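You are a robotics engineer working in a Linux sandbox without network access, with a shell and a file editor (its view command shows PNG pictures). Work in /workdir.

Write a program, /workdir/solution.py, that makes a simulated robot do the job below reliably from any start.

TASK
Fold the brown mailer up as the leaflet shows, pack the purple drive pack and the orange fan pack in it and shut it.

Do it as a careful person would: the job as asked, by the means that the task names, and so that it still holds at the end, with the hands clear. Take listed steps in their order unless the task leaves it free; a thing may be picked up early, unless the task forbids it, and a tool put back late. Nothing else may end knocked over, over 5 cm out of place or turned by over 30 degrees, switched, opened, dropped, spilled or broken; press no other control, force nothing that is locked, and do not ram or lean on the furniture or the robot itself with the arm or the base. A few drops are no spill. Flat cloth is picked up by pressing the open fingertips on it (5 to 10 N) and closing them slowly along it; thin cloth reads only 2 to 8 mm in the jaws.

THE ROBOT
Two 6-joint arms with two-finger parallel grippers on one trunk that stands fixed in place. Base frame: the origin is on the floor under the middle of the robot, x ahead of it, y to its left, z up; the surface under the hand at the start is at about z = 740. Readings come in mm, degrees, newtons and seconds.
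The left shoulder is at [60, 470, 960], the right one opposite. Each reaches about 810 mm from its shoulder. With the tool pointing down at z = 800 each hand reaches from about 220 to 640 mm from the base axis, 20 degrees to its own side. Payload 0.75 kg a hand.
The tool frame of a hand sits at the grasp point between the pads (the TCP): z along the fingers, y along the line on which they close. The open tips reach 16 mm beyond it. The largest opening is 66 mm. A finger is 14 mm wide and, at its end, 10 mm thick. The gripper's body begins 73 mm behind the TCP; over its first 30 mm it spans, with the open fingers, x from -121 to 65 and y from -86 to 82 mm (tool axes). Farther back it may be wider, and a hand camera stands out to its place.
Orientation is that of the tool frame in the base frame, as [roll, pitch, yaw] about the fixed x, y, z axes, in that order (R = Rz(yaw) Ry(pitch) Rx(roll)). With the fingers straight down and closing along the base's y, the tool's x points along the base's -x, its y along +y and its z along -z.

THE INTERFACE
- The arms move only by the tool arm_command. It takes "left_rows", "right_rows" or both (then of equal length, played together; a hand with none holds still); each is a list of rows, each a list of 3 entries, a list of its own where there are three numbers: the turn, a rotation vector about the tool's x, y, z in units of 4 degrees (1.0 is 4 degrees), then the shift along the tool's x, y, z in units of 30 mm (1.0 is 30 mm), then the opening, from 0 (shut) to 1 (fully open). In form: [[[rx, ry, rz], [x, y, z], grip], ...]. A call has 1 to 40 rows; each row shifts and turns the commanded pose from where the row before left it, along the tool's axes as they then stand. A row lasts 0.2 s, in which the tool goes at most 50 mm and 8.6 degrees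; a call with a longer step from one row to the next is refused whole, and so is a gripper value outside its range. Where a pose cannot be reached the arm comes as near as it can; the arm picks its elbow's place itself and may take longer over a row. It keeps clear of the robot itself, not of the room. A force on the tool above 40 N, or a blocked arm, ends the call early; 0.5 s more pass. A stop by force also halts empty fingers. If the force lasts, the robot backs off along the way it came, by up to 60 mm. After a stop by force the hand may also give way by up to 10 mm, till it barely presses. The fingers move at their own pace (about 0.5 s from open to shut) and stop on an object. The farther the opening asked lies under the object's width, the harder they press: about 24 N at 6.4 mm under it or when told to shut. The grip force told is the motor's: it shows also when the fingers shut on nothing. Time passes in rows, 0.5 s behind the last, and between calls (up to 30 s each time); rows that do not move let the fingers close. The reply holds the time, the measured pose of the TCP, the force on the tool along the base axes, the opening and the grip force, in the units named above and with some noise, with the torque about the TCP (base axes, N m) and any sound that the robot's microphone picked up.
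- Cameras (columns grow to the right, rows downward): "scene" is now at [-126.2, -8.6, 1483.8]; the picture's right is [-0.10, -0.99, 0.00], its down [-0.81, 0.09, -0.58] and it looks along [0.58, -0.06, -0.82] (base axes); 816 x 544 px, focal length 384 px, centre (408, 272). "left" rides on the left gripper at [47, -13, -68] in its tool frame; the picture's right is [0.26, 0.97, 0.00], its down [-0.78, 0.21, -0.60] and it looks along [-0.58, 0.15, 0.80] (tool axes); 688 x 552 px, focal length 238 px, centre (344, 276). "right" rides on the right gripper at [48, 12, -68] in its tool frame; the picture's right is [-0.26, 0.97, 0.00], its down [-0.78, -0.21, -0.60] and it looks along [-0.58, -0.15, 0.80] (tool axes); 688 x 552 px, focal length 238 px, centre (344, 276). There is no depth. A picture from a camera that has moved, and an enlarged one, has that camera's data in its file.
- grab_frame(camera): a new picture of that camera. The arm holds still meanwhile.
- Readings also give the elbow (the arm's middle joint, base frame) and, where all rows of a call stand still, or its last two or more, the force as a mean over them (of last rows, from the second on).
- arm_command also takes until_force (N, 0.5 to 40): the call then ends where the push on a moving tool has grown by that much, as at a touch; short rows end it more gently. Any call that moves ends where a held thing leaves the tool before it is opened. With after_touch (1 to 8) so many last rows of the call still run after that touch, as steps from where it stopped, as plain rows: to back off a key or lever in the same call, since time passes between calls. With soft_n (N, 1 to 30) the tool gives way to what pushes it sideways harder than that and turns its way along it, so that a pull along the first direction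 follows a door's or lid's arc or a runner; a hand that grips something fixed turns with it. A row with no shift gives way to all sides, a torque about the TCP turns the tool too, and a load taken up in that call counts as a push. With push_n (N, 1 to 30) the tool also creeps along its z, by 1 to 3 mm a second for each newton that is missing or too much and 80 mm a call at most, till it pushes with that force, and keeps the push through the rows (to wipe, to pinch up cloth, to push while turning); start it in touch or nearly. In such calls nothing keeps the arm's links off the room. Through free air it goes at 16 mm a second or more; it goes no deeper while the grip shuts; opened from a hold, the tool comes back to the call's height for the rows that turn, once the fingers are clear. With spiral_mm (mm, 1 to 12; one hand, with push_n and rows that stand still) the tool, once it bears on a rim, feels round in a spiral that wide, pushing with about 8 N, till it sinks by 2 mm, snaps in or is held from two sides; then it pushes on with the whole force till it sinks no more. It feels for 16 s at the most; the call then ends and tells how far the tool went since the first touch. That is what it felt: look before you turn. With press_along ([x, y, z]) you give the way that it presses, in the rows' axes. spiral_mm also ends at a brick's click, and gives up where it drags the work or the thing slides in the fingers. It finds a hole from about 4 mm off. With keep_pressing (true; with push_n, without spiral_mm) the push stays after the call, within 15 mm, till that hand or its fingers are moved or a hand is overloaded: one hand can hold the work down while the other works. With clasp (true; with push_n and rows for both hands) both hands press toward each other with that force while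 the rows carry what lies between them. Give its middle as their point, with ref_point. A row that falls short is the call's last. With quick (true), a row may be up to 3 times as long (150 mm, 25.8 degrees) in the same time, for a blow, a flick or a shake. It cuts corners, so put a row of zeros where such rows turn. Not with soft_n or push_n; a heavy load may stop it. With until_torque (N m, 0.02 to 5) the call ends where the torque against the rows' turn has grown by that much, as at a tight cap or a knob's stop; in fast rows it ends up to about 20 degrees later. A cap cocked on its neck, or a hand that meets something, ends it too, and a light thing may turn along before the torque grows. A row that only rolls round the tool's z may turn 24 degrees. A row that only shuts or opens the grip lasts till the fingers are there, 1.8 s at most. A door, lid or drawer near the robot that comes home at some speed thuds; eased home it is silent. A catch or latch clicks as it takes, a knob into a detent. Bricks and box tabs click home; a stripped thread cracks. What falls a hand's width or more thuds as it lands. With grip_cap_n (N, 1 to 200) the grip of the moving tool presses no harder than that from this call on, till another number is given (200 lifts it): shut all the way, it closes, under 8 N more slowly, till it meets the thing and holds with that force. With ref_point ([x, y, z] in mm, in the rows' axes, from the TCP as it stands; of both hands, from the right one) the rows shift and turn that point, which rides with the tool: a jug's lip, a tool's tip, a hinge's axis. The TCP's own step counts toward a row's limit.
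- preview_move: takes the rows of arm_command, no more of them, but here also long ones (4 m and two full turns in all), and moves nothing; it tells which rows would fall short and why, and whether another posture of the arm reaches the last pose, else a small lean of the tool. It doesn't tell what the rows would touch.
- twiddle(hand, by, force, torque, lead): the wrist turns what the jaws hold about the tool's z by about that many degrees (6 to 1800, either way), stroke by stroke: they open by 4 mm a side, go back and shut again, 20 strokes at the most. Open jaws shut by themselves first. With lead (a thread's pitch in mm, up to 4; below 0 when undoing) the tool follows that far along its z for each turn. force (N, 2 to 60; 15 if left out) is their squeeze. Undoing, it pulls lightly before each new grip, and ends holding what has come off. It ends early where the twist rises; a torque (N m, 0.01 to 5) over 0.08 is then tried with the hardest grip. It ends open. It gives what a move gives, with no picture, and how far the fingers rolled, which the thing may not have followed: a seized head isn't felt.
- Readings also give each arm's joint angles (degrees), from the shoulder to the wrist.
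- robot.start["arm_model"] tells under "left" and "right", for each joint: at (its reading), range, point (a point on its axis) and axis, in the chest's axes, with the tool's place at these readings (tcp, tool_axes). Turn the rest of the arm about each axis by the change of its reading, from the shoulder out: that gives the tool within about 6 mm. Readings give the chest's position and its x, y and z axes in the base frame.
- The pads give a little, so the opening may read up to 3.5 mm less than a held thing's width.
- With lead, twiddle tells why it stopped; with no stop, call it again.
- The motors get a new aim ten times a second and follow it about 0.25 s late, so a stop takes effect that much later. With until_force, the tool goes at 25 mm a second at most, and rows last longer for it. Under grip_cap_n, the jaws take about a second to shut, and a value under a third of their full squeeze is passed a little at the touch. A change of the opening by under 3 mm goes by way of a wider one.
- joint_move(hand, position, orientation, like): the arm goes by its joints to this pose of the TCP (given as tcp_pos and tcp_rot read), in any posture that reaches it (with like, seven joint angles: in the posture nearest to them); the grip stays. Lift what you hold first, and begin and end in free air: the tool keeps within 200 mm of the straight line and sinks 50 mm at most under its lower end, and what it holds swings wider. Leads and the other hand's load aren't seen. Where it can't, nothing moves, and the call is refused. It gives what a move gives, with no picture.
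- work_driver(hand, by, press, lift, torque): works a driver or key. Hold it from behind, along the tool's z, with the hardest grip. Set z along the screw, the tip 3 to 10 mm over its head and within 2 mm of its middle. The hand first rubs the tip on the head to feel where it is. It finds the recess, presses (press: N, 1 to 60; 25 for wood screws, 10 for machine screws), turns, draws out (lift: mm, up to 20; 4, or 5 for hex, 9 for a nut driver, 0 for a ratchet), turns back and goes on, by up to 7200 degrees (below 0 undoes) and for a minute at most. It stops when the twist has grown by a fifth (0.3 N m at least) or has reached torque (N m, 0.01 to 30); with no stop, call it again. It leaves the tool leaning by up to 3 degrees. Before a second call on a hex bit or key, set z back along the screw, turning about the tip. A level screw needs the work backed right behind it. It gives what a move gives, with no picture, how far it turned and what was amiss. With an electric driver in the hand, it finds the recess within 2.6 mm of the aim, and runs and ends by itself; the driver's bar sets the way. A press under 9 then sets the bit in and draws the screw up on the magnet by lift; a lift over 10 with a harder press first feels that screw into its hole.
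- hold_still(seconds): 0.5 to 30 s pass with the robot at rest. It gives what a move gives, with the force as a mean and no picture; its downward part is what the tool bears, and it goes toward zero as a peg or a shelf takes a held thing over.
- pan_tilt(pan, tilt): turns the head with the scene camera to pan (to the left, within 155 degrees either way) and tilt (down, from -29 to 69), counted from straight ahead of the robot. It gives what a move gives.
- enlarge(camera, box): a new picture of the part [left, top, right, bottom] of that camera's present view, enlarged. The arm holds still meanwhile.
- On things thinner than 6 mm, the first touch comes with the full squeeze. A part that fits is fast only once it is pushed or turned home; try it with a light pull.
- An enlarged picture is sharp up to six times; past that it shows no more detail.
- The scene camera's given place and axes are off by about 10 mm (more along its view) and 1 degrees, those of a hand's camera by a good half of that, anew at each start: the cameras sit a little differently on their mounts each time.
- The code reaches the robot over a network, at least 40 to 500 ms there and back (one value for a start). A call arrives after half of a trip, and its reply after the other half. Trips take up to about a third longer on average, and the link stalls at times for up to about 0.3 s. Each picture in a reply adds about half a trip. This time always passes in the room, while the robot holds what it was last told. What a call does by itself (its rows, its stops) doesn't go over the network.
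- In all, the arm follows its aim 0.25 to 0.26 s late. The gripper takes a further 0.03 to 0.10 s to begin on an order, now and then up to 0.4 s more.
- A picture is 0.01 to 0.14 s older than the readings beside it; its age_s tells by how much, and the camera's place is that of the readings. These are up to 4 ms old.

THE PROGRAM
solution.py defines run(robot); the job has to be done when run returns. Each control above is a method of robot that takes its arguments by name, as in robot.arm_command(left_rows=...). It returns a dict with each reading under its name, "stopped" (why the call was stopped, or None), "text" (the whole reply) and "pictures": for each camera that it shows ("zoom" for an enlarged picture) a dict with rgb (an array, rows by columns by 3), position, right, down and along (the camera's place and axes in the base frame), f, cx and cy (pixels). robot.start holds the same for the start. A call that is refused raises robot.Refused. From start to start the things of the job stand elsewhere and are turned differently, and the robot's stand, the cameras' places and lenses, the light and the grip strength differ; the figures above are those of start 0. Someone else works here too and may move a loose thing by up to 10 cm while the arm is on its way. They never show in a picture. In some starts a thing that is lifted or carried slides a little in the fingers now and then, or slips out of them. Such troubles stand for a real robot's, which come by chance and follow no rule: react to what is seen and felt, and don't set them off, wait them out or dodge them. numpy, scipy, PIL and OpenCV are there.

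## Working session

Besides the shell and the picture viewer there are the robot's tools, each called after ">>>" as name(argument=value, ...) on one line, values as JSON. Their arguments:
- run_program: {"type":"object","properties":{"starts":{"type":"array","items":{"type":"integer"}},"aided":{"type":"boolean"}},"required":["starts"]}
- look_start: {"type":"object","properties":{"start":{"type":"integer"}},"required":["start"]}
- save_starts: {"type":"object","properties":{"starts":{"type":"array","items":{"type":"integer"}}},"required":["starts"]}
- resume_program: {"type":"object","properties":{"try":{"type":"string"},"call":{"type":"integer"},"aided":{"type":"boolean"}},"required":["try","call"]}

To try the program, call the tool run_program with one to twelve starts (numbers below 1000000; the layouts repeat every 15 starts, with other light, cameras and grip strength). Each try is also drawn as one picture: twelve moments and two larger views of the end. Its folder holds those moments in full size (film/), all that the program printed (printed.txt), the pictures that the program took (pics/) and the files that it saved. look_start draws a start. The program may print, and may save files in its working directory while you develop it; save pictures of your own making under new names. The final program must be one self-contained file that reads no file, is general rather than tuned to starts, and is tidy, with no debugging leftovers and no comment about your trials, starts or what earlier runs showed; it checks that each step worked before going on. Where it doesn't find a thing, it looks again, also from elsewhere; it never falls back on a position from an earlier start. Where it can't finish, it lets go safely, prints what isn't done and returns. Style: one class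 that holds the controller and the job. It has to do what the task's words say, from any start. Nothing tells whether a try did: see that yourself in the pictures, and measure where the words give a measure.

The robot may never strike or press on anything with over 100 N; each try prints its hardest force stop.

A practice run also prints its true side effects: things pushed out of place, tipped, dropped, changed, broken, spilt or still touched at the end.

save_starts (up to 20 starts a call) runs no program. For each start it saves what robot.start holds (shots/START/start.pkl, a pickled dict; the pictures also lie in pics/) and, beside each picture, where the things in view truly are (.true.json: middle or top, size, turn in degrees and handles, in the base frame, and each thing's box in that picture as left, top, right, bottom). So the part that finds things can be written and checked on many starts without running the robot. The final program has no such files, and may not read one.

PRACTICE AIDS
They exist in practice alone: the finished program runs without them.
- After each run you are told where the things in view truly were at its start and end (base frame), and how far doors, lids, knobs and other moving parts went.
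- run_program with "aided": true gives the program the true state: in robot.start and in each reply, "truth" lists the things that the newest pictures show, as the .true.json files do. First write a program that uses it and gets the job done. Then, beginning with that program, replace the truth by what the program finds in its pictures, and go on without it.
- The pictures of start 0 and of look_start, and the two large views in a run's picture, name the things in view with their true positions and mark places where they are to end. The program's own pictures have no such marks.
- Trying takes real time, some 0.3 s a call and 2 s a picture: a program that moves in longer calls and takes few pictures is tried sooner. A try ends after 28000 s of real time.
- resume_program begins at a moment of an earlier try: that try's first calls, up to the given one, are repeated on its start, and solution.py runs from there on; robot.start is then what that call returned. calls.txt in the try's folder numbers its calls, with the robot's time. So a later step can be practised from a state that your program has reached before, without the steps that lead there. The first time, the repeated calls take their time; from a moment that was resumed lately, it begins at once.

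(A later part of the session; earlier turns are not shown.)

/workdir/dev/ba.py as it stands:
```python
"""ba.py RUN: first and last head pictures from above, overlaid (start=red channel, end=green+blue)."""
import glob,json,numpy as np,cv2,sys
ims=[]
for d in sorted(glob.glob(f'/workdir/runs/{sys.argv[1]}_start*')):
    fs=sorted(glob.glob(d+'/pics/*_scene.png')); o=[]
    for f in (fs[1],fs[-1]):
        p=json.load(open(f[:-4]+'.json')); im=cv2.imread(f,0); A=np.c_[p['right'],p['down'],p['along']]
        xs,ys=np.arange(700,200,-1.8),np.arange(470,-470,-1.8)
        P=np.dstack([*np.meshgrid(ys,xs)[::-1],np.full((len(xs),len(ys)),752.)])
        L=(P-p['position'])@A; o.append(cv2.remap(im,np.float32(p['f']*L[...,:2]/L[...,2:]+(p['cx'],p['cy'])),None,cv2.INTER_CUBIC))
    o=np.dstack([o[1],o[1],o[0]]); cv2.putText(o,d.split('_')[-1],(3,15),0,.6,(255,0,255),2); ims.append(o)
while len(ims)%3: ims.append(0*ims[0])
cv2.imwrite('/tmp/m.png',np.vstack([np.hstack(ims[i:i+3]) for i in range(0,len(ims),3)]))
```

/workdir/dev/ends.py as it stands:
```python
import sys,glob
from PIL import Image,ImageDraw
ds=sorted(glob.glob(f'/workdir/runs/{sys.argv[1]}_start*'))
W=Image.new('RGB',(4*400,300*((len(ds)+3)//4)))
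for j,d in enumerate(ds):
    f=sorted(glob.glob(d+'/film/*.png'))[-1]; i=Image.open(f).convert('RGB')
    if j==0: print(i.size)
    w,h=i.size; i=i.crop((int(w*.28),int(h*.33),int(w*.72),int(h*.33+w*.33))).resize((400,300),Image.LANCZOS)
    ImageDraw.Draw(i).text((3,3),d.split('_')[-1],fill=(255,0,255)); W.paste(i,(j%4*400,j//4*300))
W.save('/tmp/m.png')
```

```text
start 281860: the program ran to its end; ended at 1364 s after 484 calls; force stops 0; side effects: none; picture: runs/065_start281860/film.png
truly, at the start (base frame, mm): brown mailer middle [392.0, 6.0, 741.0], turned -96.0 degrees; purple drive pack middle [620.0, 278.0, 748.0], turned 66.0 degrees; brown mailer inside top [396.0, 6.0, 742.0], turned -96.0 degrees; orange fan pack middle [399.0, -386.0, 748.0], turned 79.0 degrees; brown mailer right inner wall middle [373.0, -176.0, 741.0], turned to -0.0 degrees (shut 90.0, open 0.0); brown mailer right wall top middle [376.0, -147.0, 741.0], turned to -0.0 degrees (shut 90.0, open 0.0); brown mailer right outer wall middle [379.0, -117.0, 741.0], turned to -0.0 degrees (shut 90.0, open 0.0); brown mailer right front ear middle [306.0, -100.0, 741.0], turned to -0.0 degrees (shut 90.0, open 0.0); brown mailer right back ear middle [455.0, -115.0, 741.0], turned to 0.0 degrees (shut 90.0, open 0.0); brown mailer right lid wing middle [533.0, -117.0, 741.0], turned to 0.0 degrees (shut 90.0, open 0.0); blue processor pack middle [524.0, -362.0, 748.0], turned -96.0 degrees; brown mailer front wall middle [316.0, 14.0, 741.0], turned to 0.0 degrees (shut 90.0, open 0.0); brown mailer back wall middle [468.0, -2.0, 741.0], turned to -0.0 degrees (shut 90.0, open 0.0); black adapter pack middle [603.0, -237.0, 748.0], turned -55.0 degrees;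 thumb nut middle [436.0, -477.0, 766.0], turned -90.0 degrees; brown mailer lid middle [543.0, -9.0, 741.0], turned to -0.0 degrees (shut 90.0, open 0.0)
truly, at the end (base frame, mm): brown mailer middle [416.0, 9.0, 741.0], turned -89.0 degrees; thumb nut middle [436.0, -477.0, 766.0], turned -90.0 degrees; thumb nut middle [436.0, -513.0, 766.0], turned -90.0 degrees; thumb nut middle [436.0, -549.0, 766.0], turned -90.0 degrees; green memory pack middle [445.0, 276.0, 748.0], turned -12.0 degrees; thumb nut middle [436.0, -585.0, 766.0], turned -90.0 degrees; blue processor pack middle [524.0, -362.0, 748.0], turned -96.0 degrees; white fan plug middle [528.0, -490.0, 758.0], turned -90.0 degrees; brown mailer left wall top middle [414.0, 102.0, 797.0], turned to 94.5 degrees (shut 90.0, open 0.0); new processor middle [436.0, -642.0, 758.0], turned -87.0 degrees; brown mailer left outer wall middle [414.0, 105.0, 769.0], turned to 89.5 degrees (shut 90.0, open 0.0); brown mailer left lid wing middle [414.0, 95.0, 775.0], turned to 92.4 degrees (shut 90.0, open 0.0); brown mailer left inner wall middle [414.0, 99.0, 769.0], turned to 84.7 degrees (shut 90.0, open 0.0); fan lead middle [597.0, -514.0, 759.0]; brown mailer right wall top middle [418.0, -85.0, 797.0], turned to 91.7 degrees (shut 90.0, open 0.0); finned heatsink middle [536.0, -605.0, 758.0], turned -94.0 degrees
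truly, parts that move: brown mailer right inner wall turns from 90 (shut) to 0 (open) degrees: -0 at the start, -0 to 108.2 on the way, 87.5 at the end; brown mailer right wall top turns from 90 (shut) to 0 (open) degrees: -0 at the start, -0.1 to 93.9 on the way, 91.7 at the end; brown mailer right outer wall turns from 90 (shut) to 0 (open) degrees: -0 at the start, -0.1 to 90.4 on the way, 89.5 at the end; brown mailer right front ear turns from 90 (shut) to 0 (open) degrees: -0 at the start, -20.8 to 143 on the way, 89.4 at the end; brown mailer right back ear turns from 90 (shut) to 0 (open) degrees: 0 at the start, -1.2 to 162 on the way, 89.4 at the end; brown mailer right lid wing turns from 90 (shut) to 0 (open) degrees: 0 at the start, -9.5 to 157.6 on the way, 93.2 at the end; brown mailer front wall turns from 90 (shut) to 0 (open) degrees: 0 at the start, 0 to 146.3 on the way, 86.1 at the end; brown mailer back wall turns from 90 (shut) to 0 (open) degrees: -0 at the start, -0 to 147.6 on the way, 91.4 at the end
The mailer is folded, packed and shut.

start 751841: the program ran to its end; ended at 1467 s after 501 calls; force stops 0; side effects: none; picture: runs/065_start751841/film.png
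truly, at the start (base frame, mm): brown mailer middle [353.0, -74.0, 741.0], turned -62.0 degrees; purple drive pack middle [462.0, 273.0, 748.0], turned 13.0 degrees; brown mailer inside top [357.0, -72.0, 742.0], turned -62.0 degrees; orange fan pack middle [295.0, -309.0, 748.0], turned 138.0 degrees; brown mailer left back ear middle [366.0, 62.0, 741.0], turned to 0.0 degrees (shut 90.0, open 0.0); brown mailer left wall top middle [282.0, 63.0, 741.0], turned to -0.0 degrees (shut 90.0, open 0.0); brown mailer left outer wall middle [296.0, 36.0, 741.0], turned to -0.0 degrees (shut 90.0, open 0.0); brown mailer left inner wall middle [268.0, 89.0, 741.0], turned to -0.0 degrees (shut 90.0, open 0.0); brown mailer left lid wing middle [438.0, 93.0, 741.0], turned to 0.0 degrees (shut 90.0, open 0.0); brown mailer left front ear middle [234.0, -7.0, 741.0], turned to -0.0 degrees (shut 90.0, open 0.0); brown mailer back wall middle [421.0, -38.0, 741.0], turned to -0.0 degrees (shut 90.0, open 0.0); brown mailer right front ear middle [340.0, -210.0, 741.0], turned to -0.0 degrees (shut 90.0, open 0.0); brown mailer lid middle [488.0, -3.0, 741.0], turned to -0.0 degrees (shut 90.0, open 0.0); brown mailer right outer wall middle [410.0, -183.0, 741.0], turned to -0.0 degrees (shut 90.0, open 0.0); brown mailer right wall top middle [424.0, -210.0, 741.0], turned to -0.0 degrees (shut 90.0, open 0.0); brown mailer right inner wall middle [438.0, -237.0, 741.0], turned to -0.0 degrees (shut 90.0, open 0.0)
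truly, at the end (base frame, mm): brown mailer middle [350.0, -13.0, 741.0], turned -92.0 degrees; purple drive pack middle [352.0, 13.0, 750.0], turned -91.0 degrees; brown mailer inside top [354.0, -13.0, 742.0], turned -92.0 degrees; orange fan pack middle [355.0, -67.0, 750.0], turned -88.0 degrees; thumb nut middle [386.0, -477.0, 766.0], turned -90.0 degrees; thumb nut middle [386.0, -513.0, 766.0], turned -90.0 degrees; blue processor pack middle [419.0, -332.0, 748.0], turned -97.0 degrees; green memory pack middle [310.0, 275.0, 748.0], turned -4.0 degrees; thumb nut middle [386.0, -549.0, 766.0], turned -90.0 degrees; white fan plug middle [478.0, -490.0, 758.0], turned -90.0 degrees; thumb nut middle [386.0, -585.0, 766.0], turned -90.0 degrees; fan lead middle [546.0, -515.0, 759.0]; brown mailer right wall top middle [346.0, -106.0, 797.0], turned to 92.4 degrees (shut 90.0, open 0.0); new processor middle [386.0, -642.0, 758.0], turned -87.0 degrees; finned heatsink middle [486.0, -605.0, 758.0], turned -94.0 degrees; brown mailer right outer wall middle [346.0, -108.0, 769.0], turned to 89.5 degrees (shut 90.0, open 0.0)
truly, parts that move: brown mailer left back ear turns from 90 (shut) to 0 (open) degrees: 0 at the start, -1.3 to 157.2 on the way, 89.4 at the end; brown mailer left wall top turns from 90 (shut) to 0 (open) degrees: -0 at the start, -0 to 92.5 on the way, 90.6 at the end; brown mailer left outer wall turns from 90 (shut) to 0 (open) degrees: -0 at the start, -0 to 90.6 on the way, 89.5 at the end; brown mailer left inner wall turns from 90 (shut) to 0 (open) degrees: -0 at the start, -0 to 108.9 on the way, 88.7 at the end; brown mailer left lid wing turns from 90 (shut) to 0 (open) degrees: 0 at the start, -14.6 to 155.5 on the way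, 91.1 at the end; brown mailer left front ear turns from 90 (shut) to 0 (open) degrees: -0 at the start, -21.1 to 145.1 on the way, 89.4 at the end; brown mailer back wall turns from 90 (shut) to 0 (open) degrees: -0 at the start, -0 to 146.4 on the way, 91.4 at the end; brown mailer right front ear turns from 90 (shut) to 0 (open) degrees: -0 at the start, -21.1 to 142.8 on the way, 89.4 at the end
The mailer is folded, packed and shut.

start 22857: the program ran to its end; ended at 1395 s after 478 calls; force stops 0; side effects: none; picture: runs/065_start22857/film.png
truly, at the start (base frame, mm): brown mailer middle [324.0, 5.0, 741.0], turned -80.0 degrees; purple drive pack middle [597.0, 283.0, 748.0], turned 131.0 degrees; brown mailer inside top [328.0, 5.0, 742.0], turned -80.0 degrees; orange fan pack middle [387.0, -316.0, 748.0], turned 93.0 degrees; brown mailer right outer wall middle [345.0, -118.0, 741.0], turned to -0.0 degrees (shut 90.0, open 0.0); brown mailer right wall top middle [350.0, -147.0, 741.0], turned to -0.0 degrees (shut 90.0, open 0.0); brown mailer right inner wall middle [355.0, -177.0, 741.0], turned to -0.0 degrees (shut 90.0, open 0.0); brown mailer right front ear middle [269.0, -121.0, 741.0], turned to -0.0 degrees (shut 90.0, open 0.0); brown mailer right back ear middle [417.0, -95.0, 741.0], turned to 0.0 degrees (shut 90.0, open 0.0); brown mailer front wall middle [249.0, -8.0, 741.0], turned to 0.0 degrees (shut 90.0, open 0.0); blue processor pack middle [310.0, -278.0, 748.0], turned -95.0 degrees; brown mailer back wall middle [399.0, 18.0, 741.0], turned to -0.0 degrees (shut 90.0, open 0.0); brown mailer right lid wing middle [493.0, -76.0, 741.0], turned to 0.0 degrees (shut 90.0, open 0.0); brown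 mailer lid middle [473.0, 30.0, 741.0], turned to -0.0 degrees (shut 90.0, open 0.0); brown mailer left front ear middle [231.0, 105.0, 741.0], turned to -0.0 degrees (shut 90.0, open 0.0); brown mailer left outer wall middle [303.0, 127.0, 741.0], turned to -0.0 degrees (shut 90.0, open 0.0)
truly, at the end (base frame, mm): brown mailer middle [379.0, 15.0, 741.0], turned -91.0 degrees; thumb nut middle [386.0, -427.0, 766.0], turned -90.0 degrees; thumb nut middle [386.0, -463.0, 766.0], turned -90.0 degrees; thumb nut middle [386.0, -499.0, 766.0], turned -90.0 degrees; blue processor pack middle [310.0, -278.0, 748.0], turned -95.0 degrees; thumb nut middle [386.0, -535.0, 766.0], turned -90.0 degrees; green memory pack middle [436.0, 316.0, 748.0], turned -7.0 degrees; white fan plug middle [478.0, -440.0, 758.0], turned -90.0 degrees; new processor middle [386.0, -592.0, 758.0], turned -87.0 degrees; fan lead middle [546.0, -464.0, 759.0]; finned heatsink middle [486.0, -555.0, 758.0], turned -94.0 degrees; brown mailer left wall top middle [381.0, 108.0, 797.0], turned to 93.8 degrees (shut 90.0, open 0.0); brown mailer left outer wall middle [381.0, 111.0, 769.0], turned to 89.5 degrees (shut 90.0, open 0.0); brown mailer left inner wall middle [381.0, 106.0, 769.0], turned to 85.5 degrees (shut 90.0, open 0.0); brown mailer left lid wing middle [381.0, 101.0, 775.0], turned to 92.7 degrees (shut 90.0, open 0.0); brown mailer right wall top middle [377.0, -79.0, 797.0], turned to 94.5 degrees (shut 90.0, open 0.0)
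truly, parts that move: brown mailer right outer wall turns from 90 (shut) to 0 (open) degrees: -0 at the start, -0.1 to 90.2 on the way, 89.6 at the end; brown mailer right wall top turns from 90 (shut) to 0 (open) degrees: -0 at the start, -0.1 to 100.3 on the way, 94.5 at the end; brown mailer right inner wall turns from 90 (shut) to 0 (open) degrees: -0 at the start, -0.2 to 109.1 on the way, 84.8 at the end; brown mailer right front ear turns from 90 (shut) to 0 (open) degrees: -0 at the start, -22.8 to 141.7 on the way, 89.4 at the end; brown mailer right back ear turns from 90 (shut) to 0 (open) degrees: 0 at the start, -1.1 to 158.6 on the way, 89.4 at the end; brown mailer front wall turns from 90 (shut) to 0 (open) degrees: 0 at the start, 0 to 147.1 on the way, 86.2 at the end; brown mailer back wall turns from 90 (shut) to 0 (open) degrees: -0 at the start, -0.1 to 144.9 on the way, 91.4 at the end; brown mailer right lid wing turns from 90 (shut) to 0 (open) degrees: 0 at the start, -8.1 to 158.5 on the way, 93.3 at the end
The mailer is folded, packed and shut.

start 738285: the program ran to its end; ended at 1548 s after 560 calls; force stops 0; side effects: none; picture: runs/065_start738285/film.png
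truly, at the start (base frame, mm): brown mailer middle [398.0, 114.0, 741.0], turned -60.0 degrees; purple drive pack middle [505.0, 321.0, 750.0], turned -168.0 degrees; brown mailer inside top [402.0, 116.0, 742.0], turned -60.0 degrees; orange fan pack middle [310.0, -161.0, 748.0], turned 126.0 degrees; brown mailer right front ear middle [391.0, -22.0, 741.0], turned to -0.0 degrees (shut 90.0, open 0.0); brown mailer left outer wall middle [337.0, 222.0, 741.0], turned to -0.0 degrees (shut 90.0, open 0.0); brown mailer left wall top middle [322.0, 248.0, 741.0], turned to 0.0 degrees (shut 90.0, open 0.0); brown mailer left inner wall middle [307.0, 274.0, 741.0], turned to 0.0 degrees (shut 90.0, open 0.0); brown mailer left back ear middle [406.0, 251.0, 741.0], turned to 0.0 degrees (shut 90.0, open 0.0); blue processor pack middle [395.0, -180.0, 748.0], turned -94.0 degrees; brown mailer left front ear middle [277.0, 176.0, 741.0], turned to -0.0 degrees (shut 90.0, open 0.0); brown mailer right outer wall middle [460.0, 7.0, 741.0], turned to -0.0 degrees (shut 90.0, open 0.0); brown mailer right wall top middle [475.0, -20.0, 741.0], turned to -0.0 degrees (shut 90.0, open 0.0); brown mailer front wall middle [332.0, 76.0, 741.0], turned to -0.0 degrees (shut 90.0, open 0.0); brown mailer right inner wall middle [490.0, -45.0, 741.0], turned to -0.0 degrees (shut 90.0, open 0.0); black adapter pack middle [473.0, -166.0, 748.0], turned -85.0 degrees
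truly, at the end (base frame, mm): brown mailer middle [365.0, 93.0, 741.0], turned -97.0 degrees; thumb nut middle [386.0, -399.0, 766.0], turned -90.0 degrees; thumb nut middle [386.0, -363.0, 766.0], turned -90.0 degrees; thumb nut middle [386.0, -435.0, 766.0], turned -90.0 degrees; thumb nut middle [386.0, -327.0, 766.0], turned -90.0 degrees; new processor middle [386.0, -492.0, 758.0], turned -87.0 degrees; green memory pack middle [436.0, 395.0, 748.0], turned -4.0 degrees; white fan plug middle [478.0, -340.0, 758.0], turned -90.0 degrees; brown mailer left wall top middle [376.0, 186.0, 797.0], turned to 90.2 degrees (shut 90.0, open 0.0); finned heatsink middle [486.0, -455.0, 758.0], turned -94.0 degrees; brown mailer left front ear middle [346.0, 189.0, 769.0], turned to 89.4 degrees (shut 90.0, open 0.0); brown mailer left outer wall middle [376.0, 188.0, 769.0], turned to 89.5 degrees (shut 90.0, open 0.0); brown mailer left lid wing middle [375.0, 179.0, 775.0], turned to 92.5 degrees (shut 90.0, open 0.0); brown mailer left inner wall middle [375.0, 183.0, 770.0], turned to 89.1 degrees (shut 90.0, open 0.0); fan lead middle [546.0, -365.0, 759.0]; blue processor pack middle [395.0, -180.0, 748.0], turned -94.0 degrees
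truly, parts that move: brown mailer right front ear turns from 90 (shut) to 0 (open) degrees: -0 at the start, -12.6 to 145.2 on the way, 89.4 at the end; brown mailer left outer wall turns from 90 (shut) to 0 (open) degrees: -0 at the start, -0 to 90.6 on the way, 89.5 at the end; brown mailer left wall top turns from 90 (shut) to 0 (open) degrees: 0 at the start, 0 to 92.3 on the way, 90.2 at the end; brown mailer left inner wall turns from 90 (shut) to 0 (open) degrees: 0 at the start, 0 to 108.7 on the way, 89.1 at the end; brown mailer left back ear turns from 90 (shut) to 0 (open) degrees: 0 at the start, -18.7 to 159.6 on the way, 89.4 at the end; brown mailer left front ear turns from 90 (shut) to 0 (open) degrees: -0 at the start, -12.6 to 146.5 on the way, 89.4 at the end; brown mailer right outer wall turns from 90 (shut) to 0 (open) degrees: -0 at the start, -0 to 90.3 on the way, 89.5 at the end; brown mailer right wall top turns from 90 (shut) to 0 (open) degrees: -0 at the start, -0.1 to 89.4 on the way, 87.8 at the end
The mailer is folded, packed and shut.

start 950209: the program ran to its end; ended at 1480 s after 535 calls; force stops 0; side effects: none; picture: runs/065_start950209/film.png
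truly, at the start (base frame, mm): brown mailer middle [321.0, 51.0, 741.0], turned -59.0 degrees; purple drive pack middle [455.0, 234.0, 750.0], turned -167.0 degrees; brown mailer inside top [324.0, 53.0, 742.0], turned -59.0 degrees; orange fan pack middle [280.0, -191.0, 748.0], turned 160.0 degrees; brown mailer right front ear middle [315.0, -86.0, 741.0], turned to -0.0 degrees (shut 90.0, open 0.0); brown mailer right wall top middle [399.0, -82.0, 741.0], turned to -0.0 degrees (shut 90.0, open 0.0); brown mailer right outer wall middle [384.0, -56.0, 741.0], turned to -0.0 degrees (shut 90.0, open 0.0); brown mailer right inner wall middle [415.0, -108.0, 741.0], turned to -0.0 degrees (shut 90.0, open 0.0); brown mailer left back ear middle [327.0, 187.0, 741.0], turned to 0.0 degrees (shut 90.0, open 0.0); brown mailer left outer wall middle [257.0, 157.0, 741.0], turned to 0.0 degrees (shut 90.0, open 0.0); brown mailer left wall top middle [242.0, 183.0, 741.0], turned to -0.0 degrees (shut 90.0, open 0.0); brown mailer left inner wall middle [227.0, 209.0, 741.0], turned to -0.0 degrees (shut 90.0, open 0.0); brown mailer left lid wing middle [397.0, 222.0, 741.0], turned to -0.0 degrees (shut 90.0, open 0.0); brown mailer front wall middle [255.0, 12.0, 741.0], turned to 0.0 degrees (shut 90.0, open 0.0); brown mailer right back ear middle [443.0, -10.0, 741.0], turned to 0.0 degrees (shut 90.0, open 0.0); brown mailer back wall middle [387.0, 90.0, 741.0], turned to -0.0 degrees (shut 90.0, open 0.0)
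truly, at the end (base frame, mm): brown mailer middle [354.0, 51.0, 741.0], turned -94.0 degrees; thumb nut middle [336.0, -427.0, 766.0], turned -90.0 degrees; thumb nut middle [336.0, -463.0, 766.0], turned -90.0 degrees; thumb nut middle [336.0, -499.0, 766.0], turned -90.0 degrees; white fan plug middle [428.0, -440.0, 758.0], turned -90.0 degrees; blue processor pack middle [365.0, -303.0, 748.0], turned -116.0 degrees; thumb nut middle [336.0, -535.0, 766.0], turned -90.0 degrees; green memory pack middle [265.0, 310.0, 748.0], turned 2.0 degrees; fan lead middle [496.0, -464.0, 759.0]; finned heatsink middle [436.0, -555.0, 758.0], turned -94.0 degrees; new processor middle [336.0, -592.0, 758.0], turned -87.0 degrees; brown mailer left wall top middle [359.0, 144.0, 797.0], turned to 88.6 degrees (shut 90.0, open 0.0); brown mailer left front ear middle [330.0, 146.0, 769.0], turned to 89.4 degrees (shut 90.0, open 0.0); brown mailer left outer wall middle [359.0, 146.0, 769.0], turned to 89.5 degrees (shut 90.0, open 0.0); brown mailer left lid wing middle [358.0, 137.0, 775.0], turned to 92.9 degrees (shut 90.0, open 0.0); brown mailer left inner wall middle [359.0, 141.0, 770.0], turned to 90.6 degrees (shut 90.0, open 0.0)
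truly, parts that move: brown mailer right front ear turns from 90 (shut) to 0 (open) degrees: -0 at the start, -15.9 to 144.5 on the way, 89.5 at the end; brown mailer right wall top turns from 90 (shut) to 0 (open) degrees: -0 at the start, -0 to 90 on the way, 88.6 at the end; brown mailer right outer wall turns from 90 (shut) to 0 (open) degrees: -0 at the start, -0 to 90 on the way, 89.5 at the end; brown mailer right inner wall turns from 90 (shut) to 0 (open) degrees: -0 at the start, -0 to 108.9 on the way, 90.7 at the end; brown mailer left back ear turns from 90 (shut) to 0 (open) degrees: 0 at the start, -14 to 159.5 on the way, 89.4 at the end; brown mailer left outer wall turns from 90 (shut) to 0 (open) degrees: 0 at the start, -0.1 to 91.7 on the way, 89.5 at the end; brown mailer left wall top turns from 90 (shut) to 0 (open) degrees: -0 at the start, -0 to 90 on the way, 88.6 at the end; brown mailer left inner wall turns from 90 (shut) to 0 (open) degrees: -0 at the start, -0 to 108.6 on the way, 90.6 at the end
The mailer is folded, packed and shut.

start 540306: the program ran to its end; ended at 1483 s after 497 calls; force stops 0; side effects: none; picture: runs/065_start540306/film.png
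truly, at the start (base frame, mm): brown mailer middle [340.0, 0.0, 741.0], turned -106.0 degrees; purple drive pack middle [576.0, 233.0, 748.0], turned -84.0 degrees; brown mailer inside top [344.0, -1.0, 742.0], turned -106.0 degrees; orange fan pack middle [273.0, -220.0, 750.0], turned 67.0 degrees; brown mailer right outer wall middle [305.0, -119.0, 741.0], turned to -0.0 degrees (shut 90.0, open 0.0); brown mailer right back ear middle [379.0, -130.0, 741.0], turned to 0.0 degrees (shut 90.0, open 0.0); brown mailer right wall top middle [296.0, -148.0, 741.0], turned to -0.0 degrees (shut 90.0, open 0.0); brown mailer right inner wall middle [288.0, -176.0, 741.0], turned to -0.0 degrees (shut 90.0, open 0.0); brown mailer right front ear middle [236.0, -88.0, 741.0], turned to -0.0 degrees (shut 90.0, open 0.0); brown mailer back wall middle [413.0, -21.0, 741.0], turned to -0.0 degrees (shut 90.0, open 0.0); brown mailer right lid wing middle [456.0, -146.0, 741.0], turned to 0.0 degrees (shut 90.0, open 0.0); brown mailer front wall middle [267.0, 22.0, 741.0], turned to 0.0 degrees (shut 90.0, open 0.0); black adapter pack middle [411.0, -231.0, 748.0], turned -73.0 degrees; brown mailer lid middle [485.0, -42.0, 741.0], turned to -0.0 degrees (shut 90.0, open 0.0); blue processor pack middle [346.0, -318.0, 748.0], turned -65.0 degrees; brown mailer left back ear middle [444.0, 89.0, 741.0], turned to 0.0 degrees (shut 90.0, open 0.0)
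truly, at the end (base frame, mm): brown mailer middle [359.0, 24.0, 741.0], turned -95.0 degrees; thumb nut middle [386.0, -427.0, 766.0], turned -90.0 degrees; thumb nut middle [386.0, -463.0, 766.0], turned -90.0 degrees; thumb nut middle [386.0, -499.0, 766.0], turned -90.0 degrees; blue processor pack middle [346.0, -318.0, 748.0], turned -65.0 degrees; green memory pack middle [393.0, 349.0, 748.0], turned 2.0 degrees; thumb nut middle [386.0, -535.0, 766.0], turned -90.0 degrees; white fan plug middle [478.0, -440.0, 758.0], turned -90.0 degrees; black adapter pack middle [411.0, -231.0, 748.0], turned -73.0 degrees; new processor middle [386.0, -592.0, 758.0], turned -87.0 degrees; finned heatsink middle [486.0, -555.0, 758.0], turned -94.0 degrees; fan lead middle [546.0, -465.0, 759.0]; brown mailer left wall top middle [367.0, 118.0, 797.0], turned to 93.9 degrees (shut 90.0, open 0.0); brown mailer left front ear middle [337.0, 120.0, 769.0], turned to 89.4 degrees (shut 90.0, open 0.0); brown mailer left outer wall middle [367.0, 120.0, 769.0], turned to 89.5 degrees (shut 90.0, open 0.0); brown mailer left lid wing middle [366.0, 111.0, 775.0], turned to 91.3 degrees (shut 90.0, open 0.0)
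truly, parts that move: brown mailer right outer wall turns from 90 (shut) to 0 (open) degrees: -0 at the start, -0 to 90.4 on the way, 89.5 at the end; brown mailer right back ear turns from 90 (shut) to 0 (open) degrees: 0 at the start, -1.2 to 157.8 on the way, 89.4 at the end; brown mailer right wall top turns from 90 (shut) to 0 (open) degrees: -0 at the start, -0 to 94.2 on the way, 88.2 at the end; brown mailer right inner wall turns from 90 (shut) to 0 (open) degrees: -0 at the start, -0 to 109.6 on the way, 91 at the end; brown mailer right front ear turns from 90 (shut) to 0 (open) degrees: -0 at the start, -17.1 to 142.3 on the way, 89.4 at the end; brown mailer back wall turns from 90 (shut) to 0 (open) degrees: -0 at the start, -0.1 to 146.1 on the way, 91.4 at the end; brown mailer right lid wing turns from 90 (shut) to 0 (open) degrees: 0 at the start, -8.1 to 156.9 on the way, 92.8 at the end; brown mailer front wall turns from 90 (shut) to 0 (open) degrees: 0 at the start, 0 to 145.3 on the way, 85.1 at the end
The mailer is folded, packed and shut.

start 906323: the program ran to its end; ended at 1489 s after 480 calls; force stops 0; side effects: none; picture: runs/065_start906323/film.png
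truly, at the start (base frame, mm): brown mailer middle [330.0, -57.0, 741.0], turned -92.0 degrees; purple drive pack middle [498.0, 161.0, 748.0], turned 42.0 degrees; brown mailer inside top [334.0, -57.0, 742.0], turned -92.0 degrees; orange fan pack middle [293.0, -331.0, 748.0], turned 34.0 degrees; brown mailer right wall top middle [325.0, -211.0, 741.0], turned to -0.0 degrees (shut 90.0, open 0.0); brown mailer right inner wall middle [324.0, -241.0, 741.0], turned to -0.0 degrees (shut 90.0, open 0.0); brown mailer right outer wall middle [326.0, -181.0, 741.0], turned to -0.0 degrees (shut 90.0, open 0.0); black adapter pack middle [422.0, -272.0, 748.0], turned -108.0 degrees; brown mailer right back ear middle [401.0, -174.0, 741.0], turned to 0.0 degrees (shut 90.0, open 0.0); brown mailer left wall top middle [336.0, 97.0, 741.0], turned to -0.0 degrees (shut 90.0, open 0.0); brown mailer left inner wall middle [337.0, 127.0, 741.0], turned to -0.0 degrees (shut 90.0, open 0.0); brown mailer left outer wall middle [335.0, 67.0, 741.0], turned to -0.0 degrees (shut 90.0, open 0.0); brown mailer right front ear middle [252.0, -169.0, 741.0], turned to -0.0 degrees (shut 90.0, open 0.0); brown mailer left back ear middle [409.0, 54.0, 741.0], turned to 0.0 degrees (shut 90.0, open 0.0); brown mailer left front ear middle [260.0, 60.0, 741.0], turned to -0.0 degrees (shut 90.0, open 0.0); brown mailer right lid wing middle [479.0, -171.0, 741.0], turned to 0.0 degrees (shut 90.0, open 0.0)
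truly, at the end (base frame, mm): brown mailer middle [366.0, -36.0, 741.0], turned -99.0 degrees; purple drive pack middle [375.0, -12.0, 750.0], turned 82.0 degrees; brown mailer inside top [370.0, -37.0, 742.0], turned -99.0 degrees; orange fan pack middle [364.0, -90.0, 750.0], turned 171.0 degrees; blue processor pack middle [379.0, -420.0, 748.0], turned -99.0 degrees; thumb nut middle [386.0, -527.0, 766.0], turned -90.0 degrees; green memory pack middle [352.0, 250.0, 748.0], turned 5.0 degrees; thumb nut middle [386.0, -563.0, 766.0], turned -90.0 degrees; black adapter pack middle [422.0, -272.0, 748.0], turned -108.0 degrees; thumb nut middle [386.0, -599.0, 766.0], turned -90.0 degrees; white fan plug middle [478.0, -540.0, 758.0], turned -90.0 degrees; brown mailer right wall top middle [352.0, -129.0, 797.0], turned to 94.5 degrees (shut 90.0, open 0.0); thumb nut middle [386.0, -635.0, 766.0], turned -90.0 degrees; brown mailer right outer wall middle [351.0, -131.0, 769.0], turned to 89.5 degrees (shut 90.0, open 0.0); brown mailer right lid wing middle [352.0, -121.0, 775.0], turned to 92.6 degrees (shut 90.0, open 0.0); brown mailer right inner wall middle [352.0, -126.0, 769.0], turned to 84.7 degrees (shut 90.0, open 0.0)
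truly, parts that move: brown mailer right wall top turns from 90 (shut) to 0 (open) degrees: -0 at the start, -0.1 to 98.2 on the way, 94.5 at the end; brown mailer right inner wall turns from 90 (shut) to 0 (open) degrees: -0 at the start, -0.1 to 107.9 on the way, 84.7 at the end; brown mailer right outer wall turns from 90 (shut) to 0 (open) degrees: -0 at the start, -0 to 90.4 on the way, 89.5 at the end; brown mailer right back ear turns from 90 (shut) to 0 (open) degrees: 0 at the start, -12.3 to 158.3 on the way, 89.4 at the end; brown mailer left wall top turns from 90 (shut) to 0 (open) degrees: -0 at the start, -0 to 92.4 on the way, 89.1 at the end; brown mailer left inner wall turns from 90 (shut) to 0 (open) degrees: -0 at the start, -0 to 108.2 on the way, 90.2 at the end; brown mailer left outer wall turns from 90 (shut) to 0 (open) degrees: -0 at the start, -0 to 90.6 on the way, 89.5 at the end; brown mailer right front ear turns from 90 (shut) to 0 (open) degrees: -0 at the start, -14.3 to 141.9 on the way, 89.4 at the end
The mailer is folded, packed and shut.

start 449068: the program ran to its end; ended at 1485 s after 479 calls; force stops 0; side effects: none; picture: runs/065_start449068/film.png
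truly, at the start (base frame, mm): brown mailer middle [289.0, -82.0, 741.0], turned -104.0 degrees; purple drive pack middle [450.0, 155.0, 748.0], turned -42.0 degrees; brown mailer inside top [293.0, -83.0, 742.0], turned -104.0 degrees; orange fan pack middle [286.0, -350.0, 748.0], turned 83.0 degrees; brown mailer left outer wall middle [319.0, 38.0, 741.0], turned to -0.0 degrees (shut 90.0, open 0.0); brown mailer left back ear middle [389.0, 11.0, 741.0], turned to 0.0 degrees (shut 90.0, open 0.0); brown mailer left wall top middle [326.0, 67.0, 741.0], turned to -0.0 degrees (shut 90.0, open 0.0); brown mailer left inner wall middle [333.0, 96.0, 741.0], turned to -0.0 degrees (shut 90.0, open 0.0); brown mailer left front ear middle [244.0, 47.0, 741.0], turned to -0.0 degrees (shut 90.0, open 0.0); brown mailer left lid wing middle [463.0, -14.0, 741.0], turned to 0.0 degrees (shut 90.0, open 0.0); brown mailer back wall middle [363.0, -101.0, 741.0], turned to -0.0 degrees (shut 90.0, open 0.0); blue processor pack middle [369.0, -345.0, 748.0], turned -98.0 degrees; brown mailer front wall middle [215.0, -64.0, 741.0], turned to 0.0 degrees (shut 90.0, open 0.0); brown mailer lid middle [437.0, -119.0, 741.0], turned to -0.0 degrees (shut 90.0, open 0.0); brown mailer right lid wing middle [411.0, -224.0, 741.0], turned to 0.0 degrees (shut 90.0, open 0.0); brown mailer right back ear middle [334.0, -211.0, 741.0], turned to 0.0 degrees (shut 90.0, open 0.0)
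truly, at the end (base frame, mm): brown mailer middle [362.0, -47.0, 741.0], turned -100.0 degrees; purple drive pack middle [367.0, -23.0, 750.0], turned -97.0 degrees; brown mailer inside top [366.0, -47.0, 742.0], turned -100.0 degrees; orange fan pack middle [359.0, -101.0, 750.0], turned -99.0 degrees; blue processor pack middle [369.0, -345.0, 748.0], turned -98.0 degrees; thumb nut middle [336.0, -527.0, 766.0], turned -90.0 degrees; green memory pack middle [366.0, 254.0, 748.0], turned 4.0 degrees; thumb nut middle [336.0, -563.0, 766.0], turned -90.0 degrees; white fan plug middle [428.0, -540.0, 758.0], turned -90.0 degrees; thumb nut middle [336.0, -599.0, 766.0], turned -90.0 degrees; brown mailer right wall top middle [346.0, -139.0, 797.0], turned to 94.6 degrees (shut 90.0, open 0.0); black adapter pack middle [538.0, -321.0, 748.0], turned -91.0 degrees; thumb nut middle [336.0, -635.0, 766.0], turned -90.0 degrees; brown mailer right outer wall middle [345.0, -141.0, 769.0], turned to 89.5 degrees (shut 90.0, open 0.0); brown mailer right lid wing middle [347.0, -132.0, 775.0], turned to 92.7 degrees (shut 90.0, open 0.0); brown mailer right inner wall middle [346.0, -136.0, 769.0], turned to 84.6 degrees (shut 90.0, open 0.0)
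truly, parts that move: brown mailer left outer wall turns from 90 (shut) to 0 (open) degrees: -0 at the start, -0.1 to 90.4 on the way, 89.5 at the end; brown mailer left back ear turns from 90 (shut) to 0 (open) degrees: 0 at the start, -1.3 to 160.5 on the way, 89.4 at the end; brown mailer left wall top turns from 90 (shut) to 0 (open) degrees: -0 at the start, -0 to 96.5 on the way, 94.4 at the end; brown mailer left inner wall turns from 90 (shut) to 0 (open) degrees: -0 at the start, -0 to 109.8 on the way, 84.9 at the end; brown mailer left front ear turns from 90 (shut) to 0 (open) degrees: -0 at the start, -13.1 to 143.7 on the way, 89.4 at the end; brown mailer left lid wing turns from 90 (shut) to 0 (open) degrees: 0 at the start, -12.6 to 160.6 on the way, 94.6 at the end; brown mailer back wall turns from 90 (shut) to 0 (open) degrees: -0 at the start, -0 to 146.4 on the way, 91.2 at the end; brown mailer front wall turns from 90 (shut) to 0 (open) degrees: 0 at the start, 0 to 144.3 on the way, 85.1 at the end
The mailer is folded, packed and shut.

start 4784: the program ran to its end; ended at 1494 s after 505 calls; force stops 0; side effects: none; picture: runs/065_start4784/film.png
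truly, at the start (base frame, mm): brown mailer middle [291.0, 47.0, 741.0], turned -126.0 degrees; purple drive pack middle [486.0, 275.0, 748.0], turned -27.0 degrees; brown mailer inside top [294.0, 45.0, 742.0], turned -126.0 degrees; orange fan pack middle [272.0, -300.0, 748.0], turned -11.0 degrees; brown mailer right lid wing middle [351.0, -130.0, 741.0], turned to 0.0 degrees (shut 90.0, open 0.0); brown mailer right back ear middle [284.0, -89.0, 741.0], turned to 0.0 degrees (shut 90.0, open 0.0); brown mailer left wall top middle [382.0, 172.0, 741.0], turned to -0.0 degrees (shut 90.0, open 0.0); brown mailer left inner wall middle [399.0, 196.0, 741.0], turned to -0.0 degrees (shut 90.0, open 0.0); brown mailer left outer wall middle [364.0, 147.0, 741.0], turned to -0.0 degrees (shut 90.0, open 0.0); brown mailer lid middle [414.0, -42.0, 741.0], turned to -0.0 degrees (shut 90.0, open 0.0); brown mailer back wall middle [353.0, 2.0, 741.0], turned to -0.0 degrees (shut 90.0, open 0.0); brown mailer left front ear middle [298.0, 184.0, 741.0], turned to -0.0 degrees (shut 90.0, open 0.0); brown mailer right outer wall middle [218.0, -53.0, 741.0], turned to -0.0 degrees (shut 90.0, open 0.0); brown mailer left back ear middle [419.0, 95.0, 741.0], turned to 0.0 degrees (shut 90.0, open 0.0); brown mailer tuck flap middle [472.0, -85.0, 741.0], turned to -0.0 degrees (shut 90.0, open 0.0); brown mailer right wall top middle [200.0, -77.0, 741.0], turned to -0.0 degrees (shut 90.0, open 0.0)
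truly, at the end (base frame, mm): brown mailer middle [368.0, 41.0, 741.0], turned -91.0 degrees; thumb nut middle [336.0, -427.0, 766.0], turned -90.0 degrees; thumb nut middle [336.0, -463.0, 766.0], turned -90.0 degrees; thumb nut middle [336.0, -499.0, 766.0], turned -90.0 degrees; blue processor pack middle [368.0, -323.0, 748.0], turned -97.0 degrees; white fan plug middle [428.0, -440.0, 758.0], turned -90.0 degrees; thumb nut middle [336.0, -535.0, 766.0], turned -90.0 degrees; green memory pack middle [266.0, 266.0, 748.0], turned 31.0 degrees; fan lead middle [496.0, -465.0, 759.0]; finned heatsink middle [436.0, -555.0, 758.0], turned -94.0 degrees; new processor middle [336.0, -592.0, 758.0], turned -87.0 degrees; brown mailer left wall top middle [370.0, 135.0, 797.0], turned to 90.2 degrees (shut 90.0, open 0.0); brown mailer left outer wall middle [370.0, 137.0, 769.0], turned to 89.5 degrees (shut 90.0, open 0.0); brown mailer left inner wall middle [370.0, 132.0, 770.0], turned to 89.1 degrees (shut 90.0, open 0.0); brown mailer left lid wing middle [369.0, 127.0, 775.0], turned to 93.4 degrees (shut 90.0, open 0.0); small black fan middle [546.0, -565.0, 747.0], turned -90.0 degrees
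truly, parts that move: brown mailer right lid wing turns from 90 (shut) to 0 (open) degrees: 0 at the start, -9.4 to 154.7 on the way, 91.9 at the end; brown mailer right back ear turns from 90 (shut) to 0 (open) degrees: 0 at the start, -13.4 to 159 on the way, 90.1 at the end; brown mailer left wall top turns from 90 (shut) to 0 (open) degrees: -0 at the start, -0 to 94.9 on the way, 90.2 at the end; brown mailer left inner wall turns from 90 (shut) to 0 (open) degrees: -0 at the start, -0 to 109.2 on the way, 89.1 at the end; brown mailer left outer wall turns from 90 (shut) to 0 (open) degrees: -0 at the start, -0.1 to 90.9 on the way, 89.5 at the end; brown mailer lid turns from 90 (shut) to 0 (open) degrees: -0 at the start, -51 to 91.2 on the way, 90.6 at the end; brown mailer back wall turns from 90 (shut) to 0 (open) degrees: -0 at the start, -0.1 to 152 on the way, 91.4 at the end; brown mailer left front ear turns from 90 (shut) to 0 (open) degrees: -0 at the start, -23.1 to 142.6 on the way, 89.4 at the end
The mailer is folded, packed and shut.
```

```bash
cd /workdir && cmp solution.py dev/clean064.py && echo same && python3 dev/ends.py 065 && cp /tmp/m.png /tmp/m_ends065.png && python3 dev/ba.py 065 && cp /tmp/m.png /tmp/m_ba065.png; wc -l solution.py
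```

```text
same
(640, 400)
1851 solution.py
```

View /tmp/m_ends065.png

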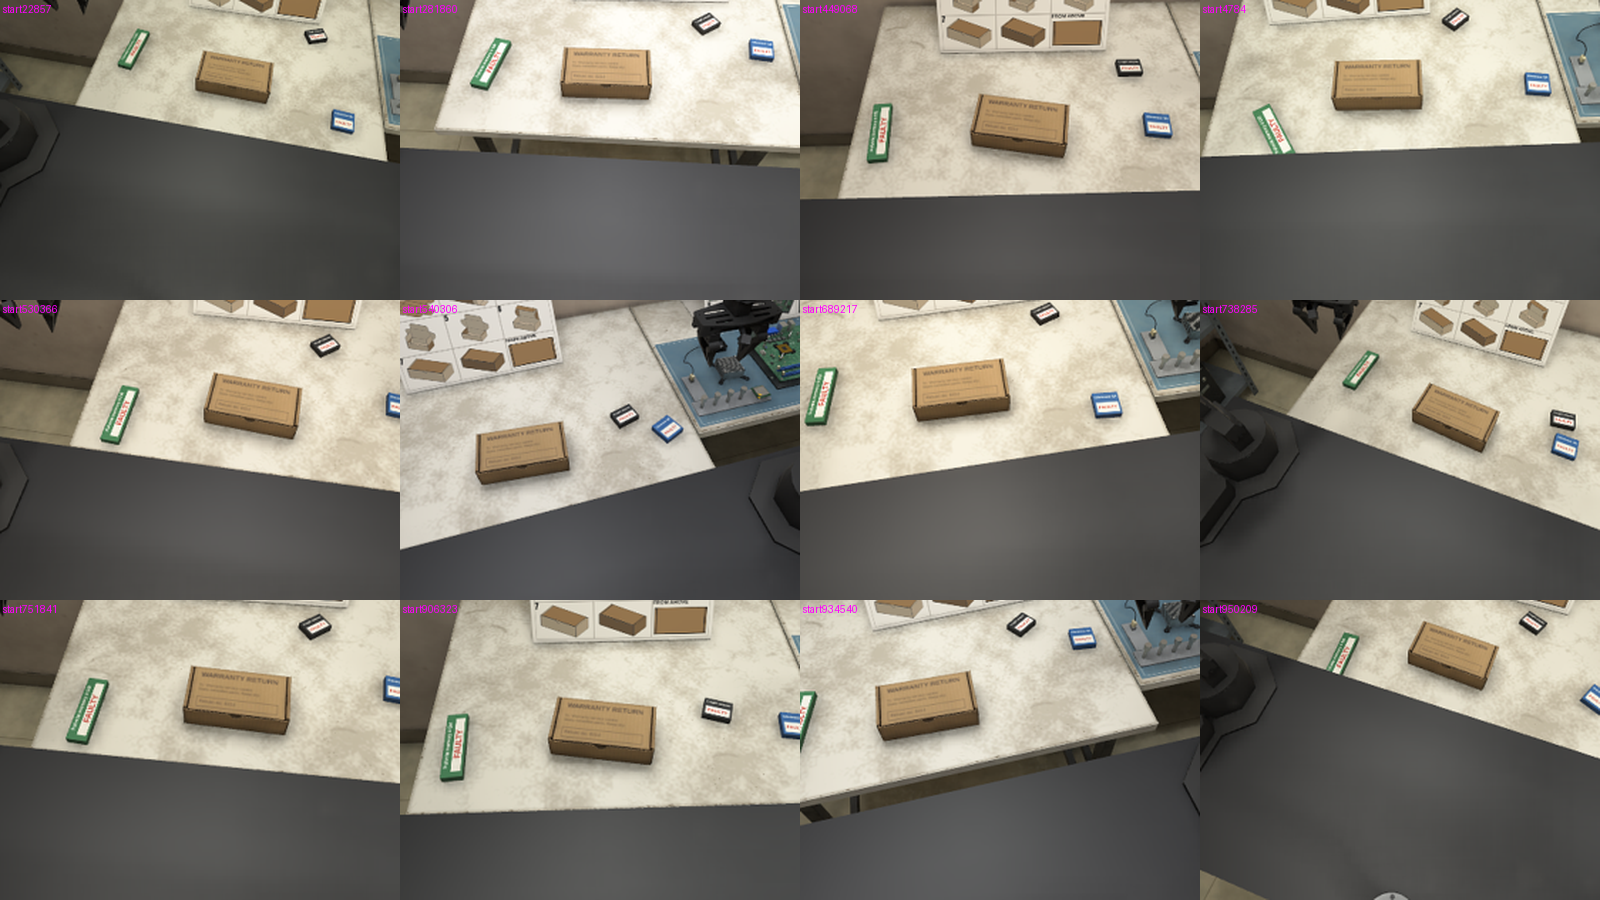

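View /tmp/m_ba065.png

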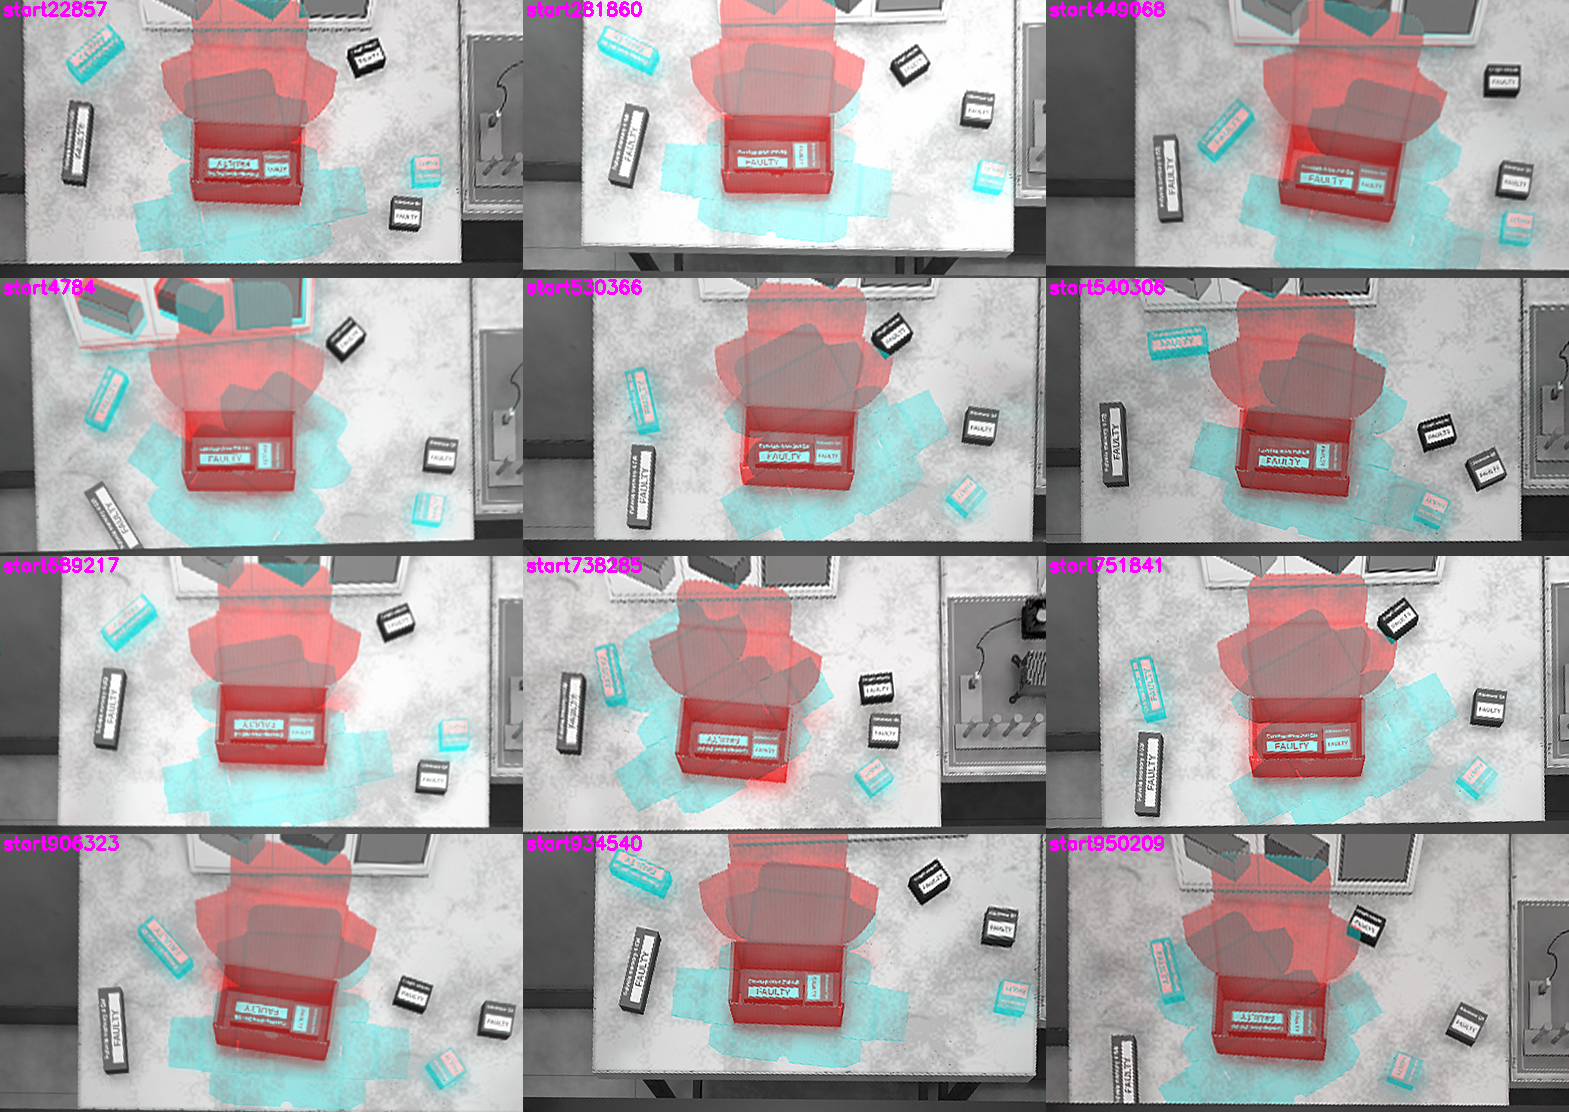

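```bash
cd /workdir && cat dev/ba.py; ls; ls -d */*065* 2>/dev/null | head -20; D=$(ls -d */*065* | head -1); ls $D | head -30
```

```text
"""ba.py RUN: first and last head pictures from above, overlaid (start=red channel, end=green+blue)."""
import glob,json,numpy as np,cv2,sys
ims=[]
for d in sorted(glob.glob(f'/workdir/runs/{sys.argv[1]}_start*')):
    fs=sorted(glob.glob(d+'/pics/*_scene.png')); o=[]
    for f in (fs[1],fs[-1]):
        p=json.load(open(f[:-4]+'.json')); im=cv2.imread(f,0); A=np.c_[p['right'],p['down'],p['along']]
        xs,ys=np.arange(700,200,-1.8),np.arange(470,-470,-1.8)
        P=np.dstack([*np.meshgrid(ys,xs)[::-1],np.full((len(xs),len(ys)),752.)])
        L=(P-p['position'])@A; o.append(cv2.remap(im,np.float32(p['f']*L[...,:2]/L[...,2:]+(p['cx'],p['cy'])),None,cv2.INTER_CUBIC))
    o=np.dstack([o[1],o[1],o[0]]); cv2.putText(o,d.split('_')[-1],(3,15),0,.6,(255,0,255),2); ims.append(o)
while len(ims)%3: ims.append(0*ims[0])
cv2.imwrite('/tmp/m.png',np.vstack([np.hstack(ims[i:i+3]) for i in range(0,len(ims),3)]))
dev
pics
runs
shots
solution.py
src
start0
runs/065_start22857
runs/065_start281860
runs/065_start449068
runs/065_start4784
runs/065_start530366
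runs/065_start540306
runs/065_start689217
runs/065_start738285
runs/065_start751841
runs/065_start906323
runs/065_start934540
runs/065_start950209
calls.txt
film
film.png
pics
printed.txt
solution.py
```

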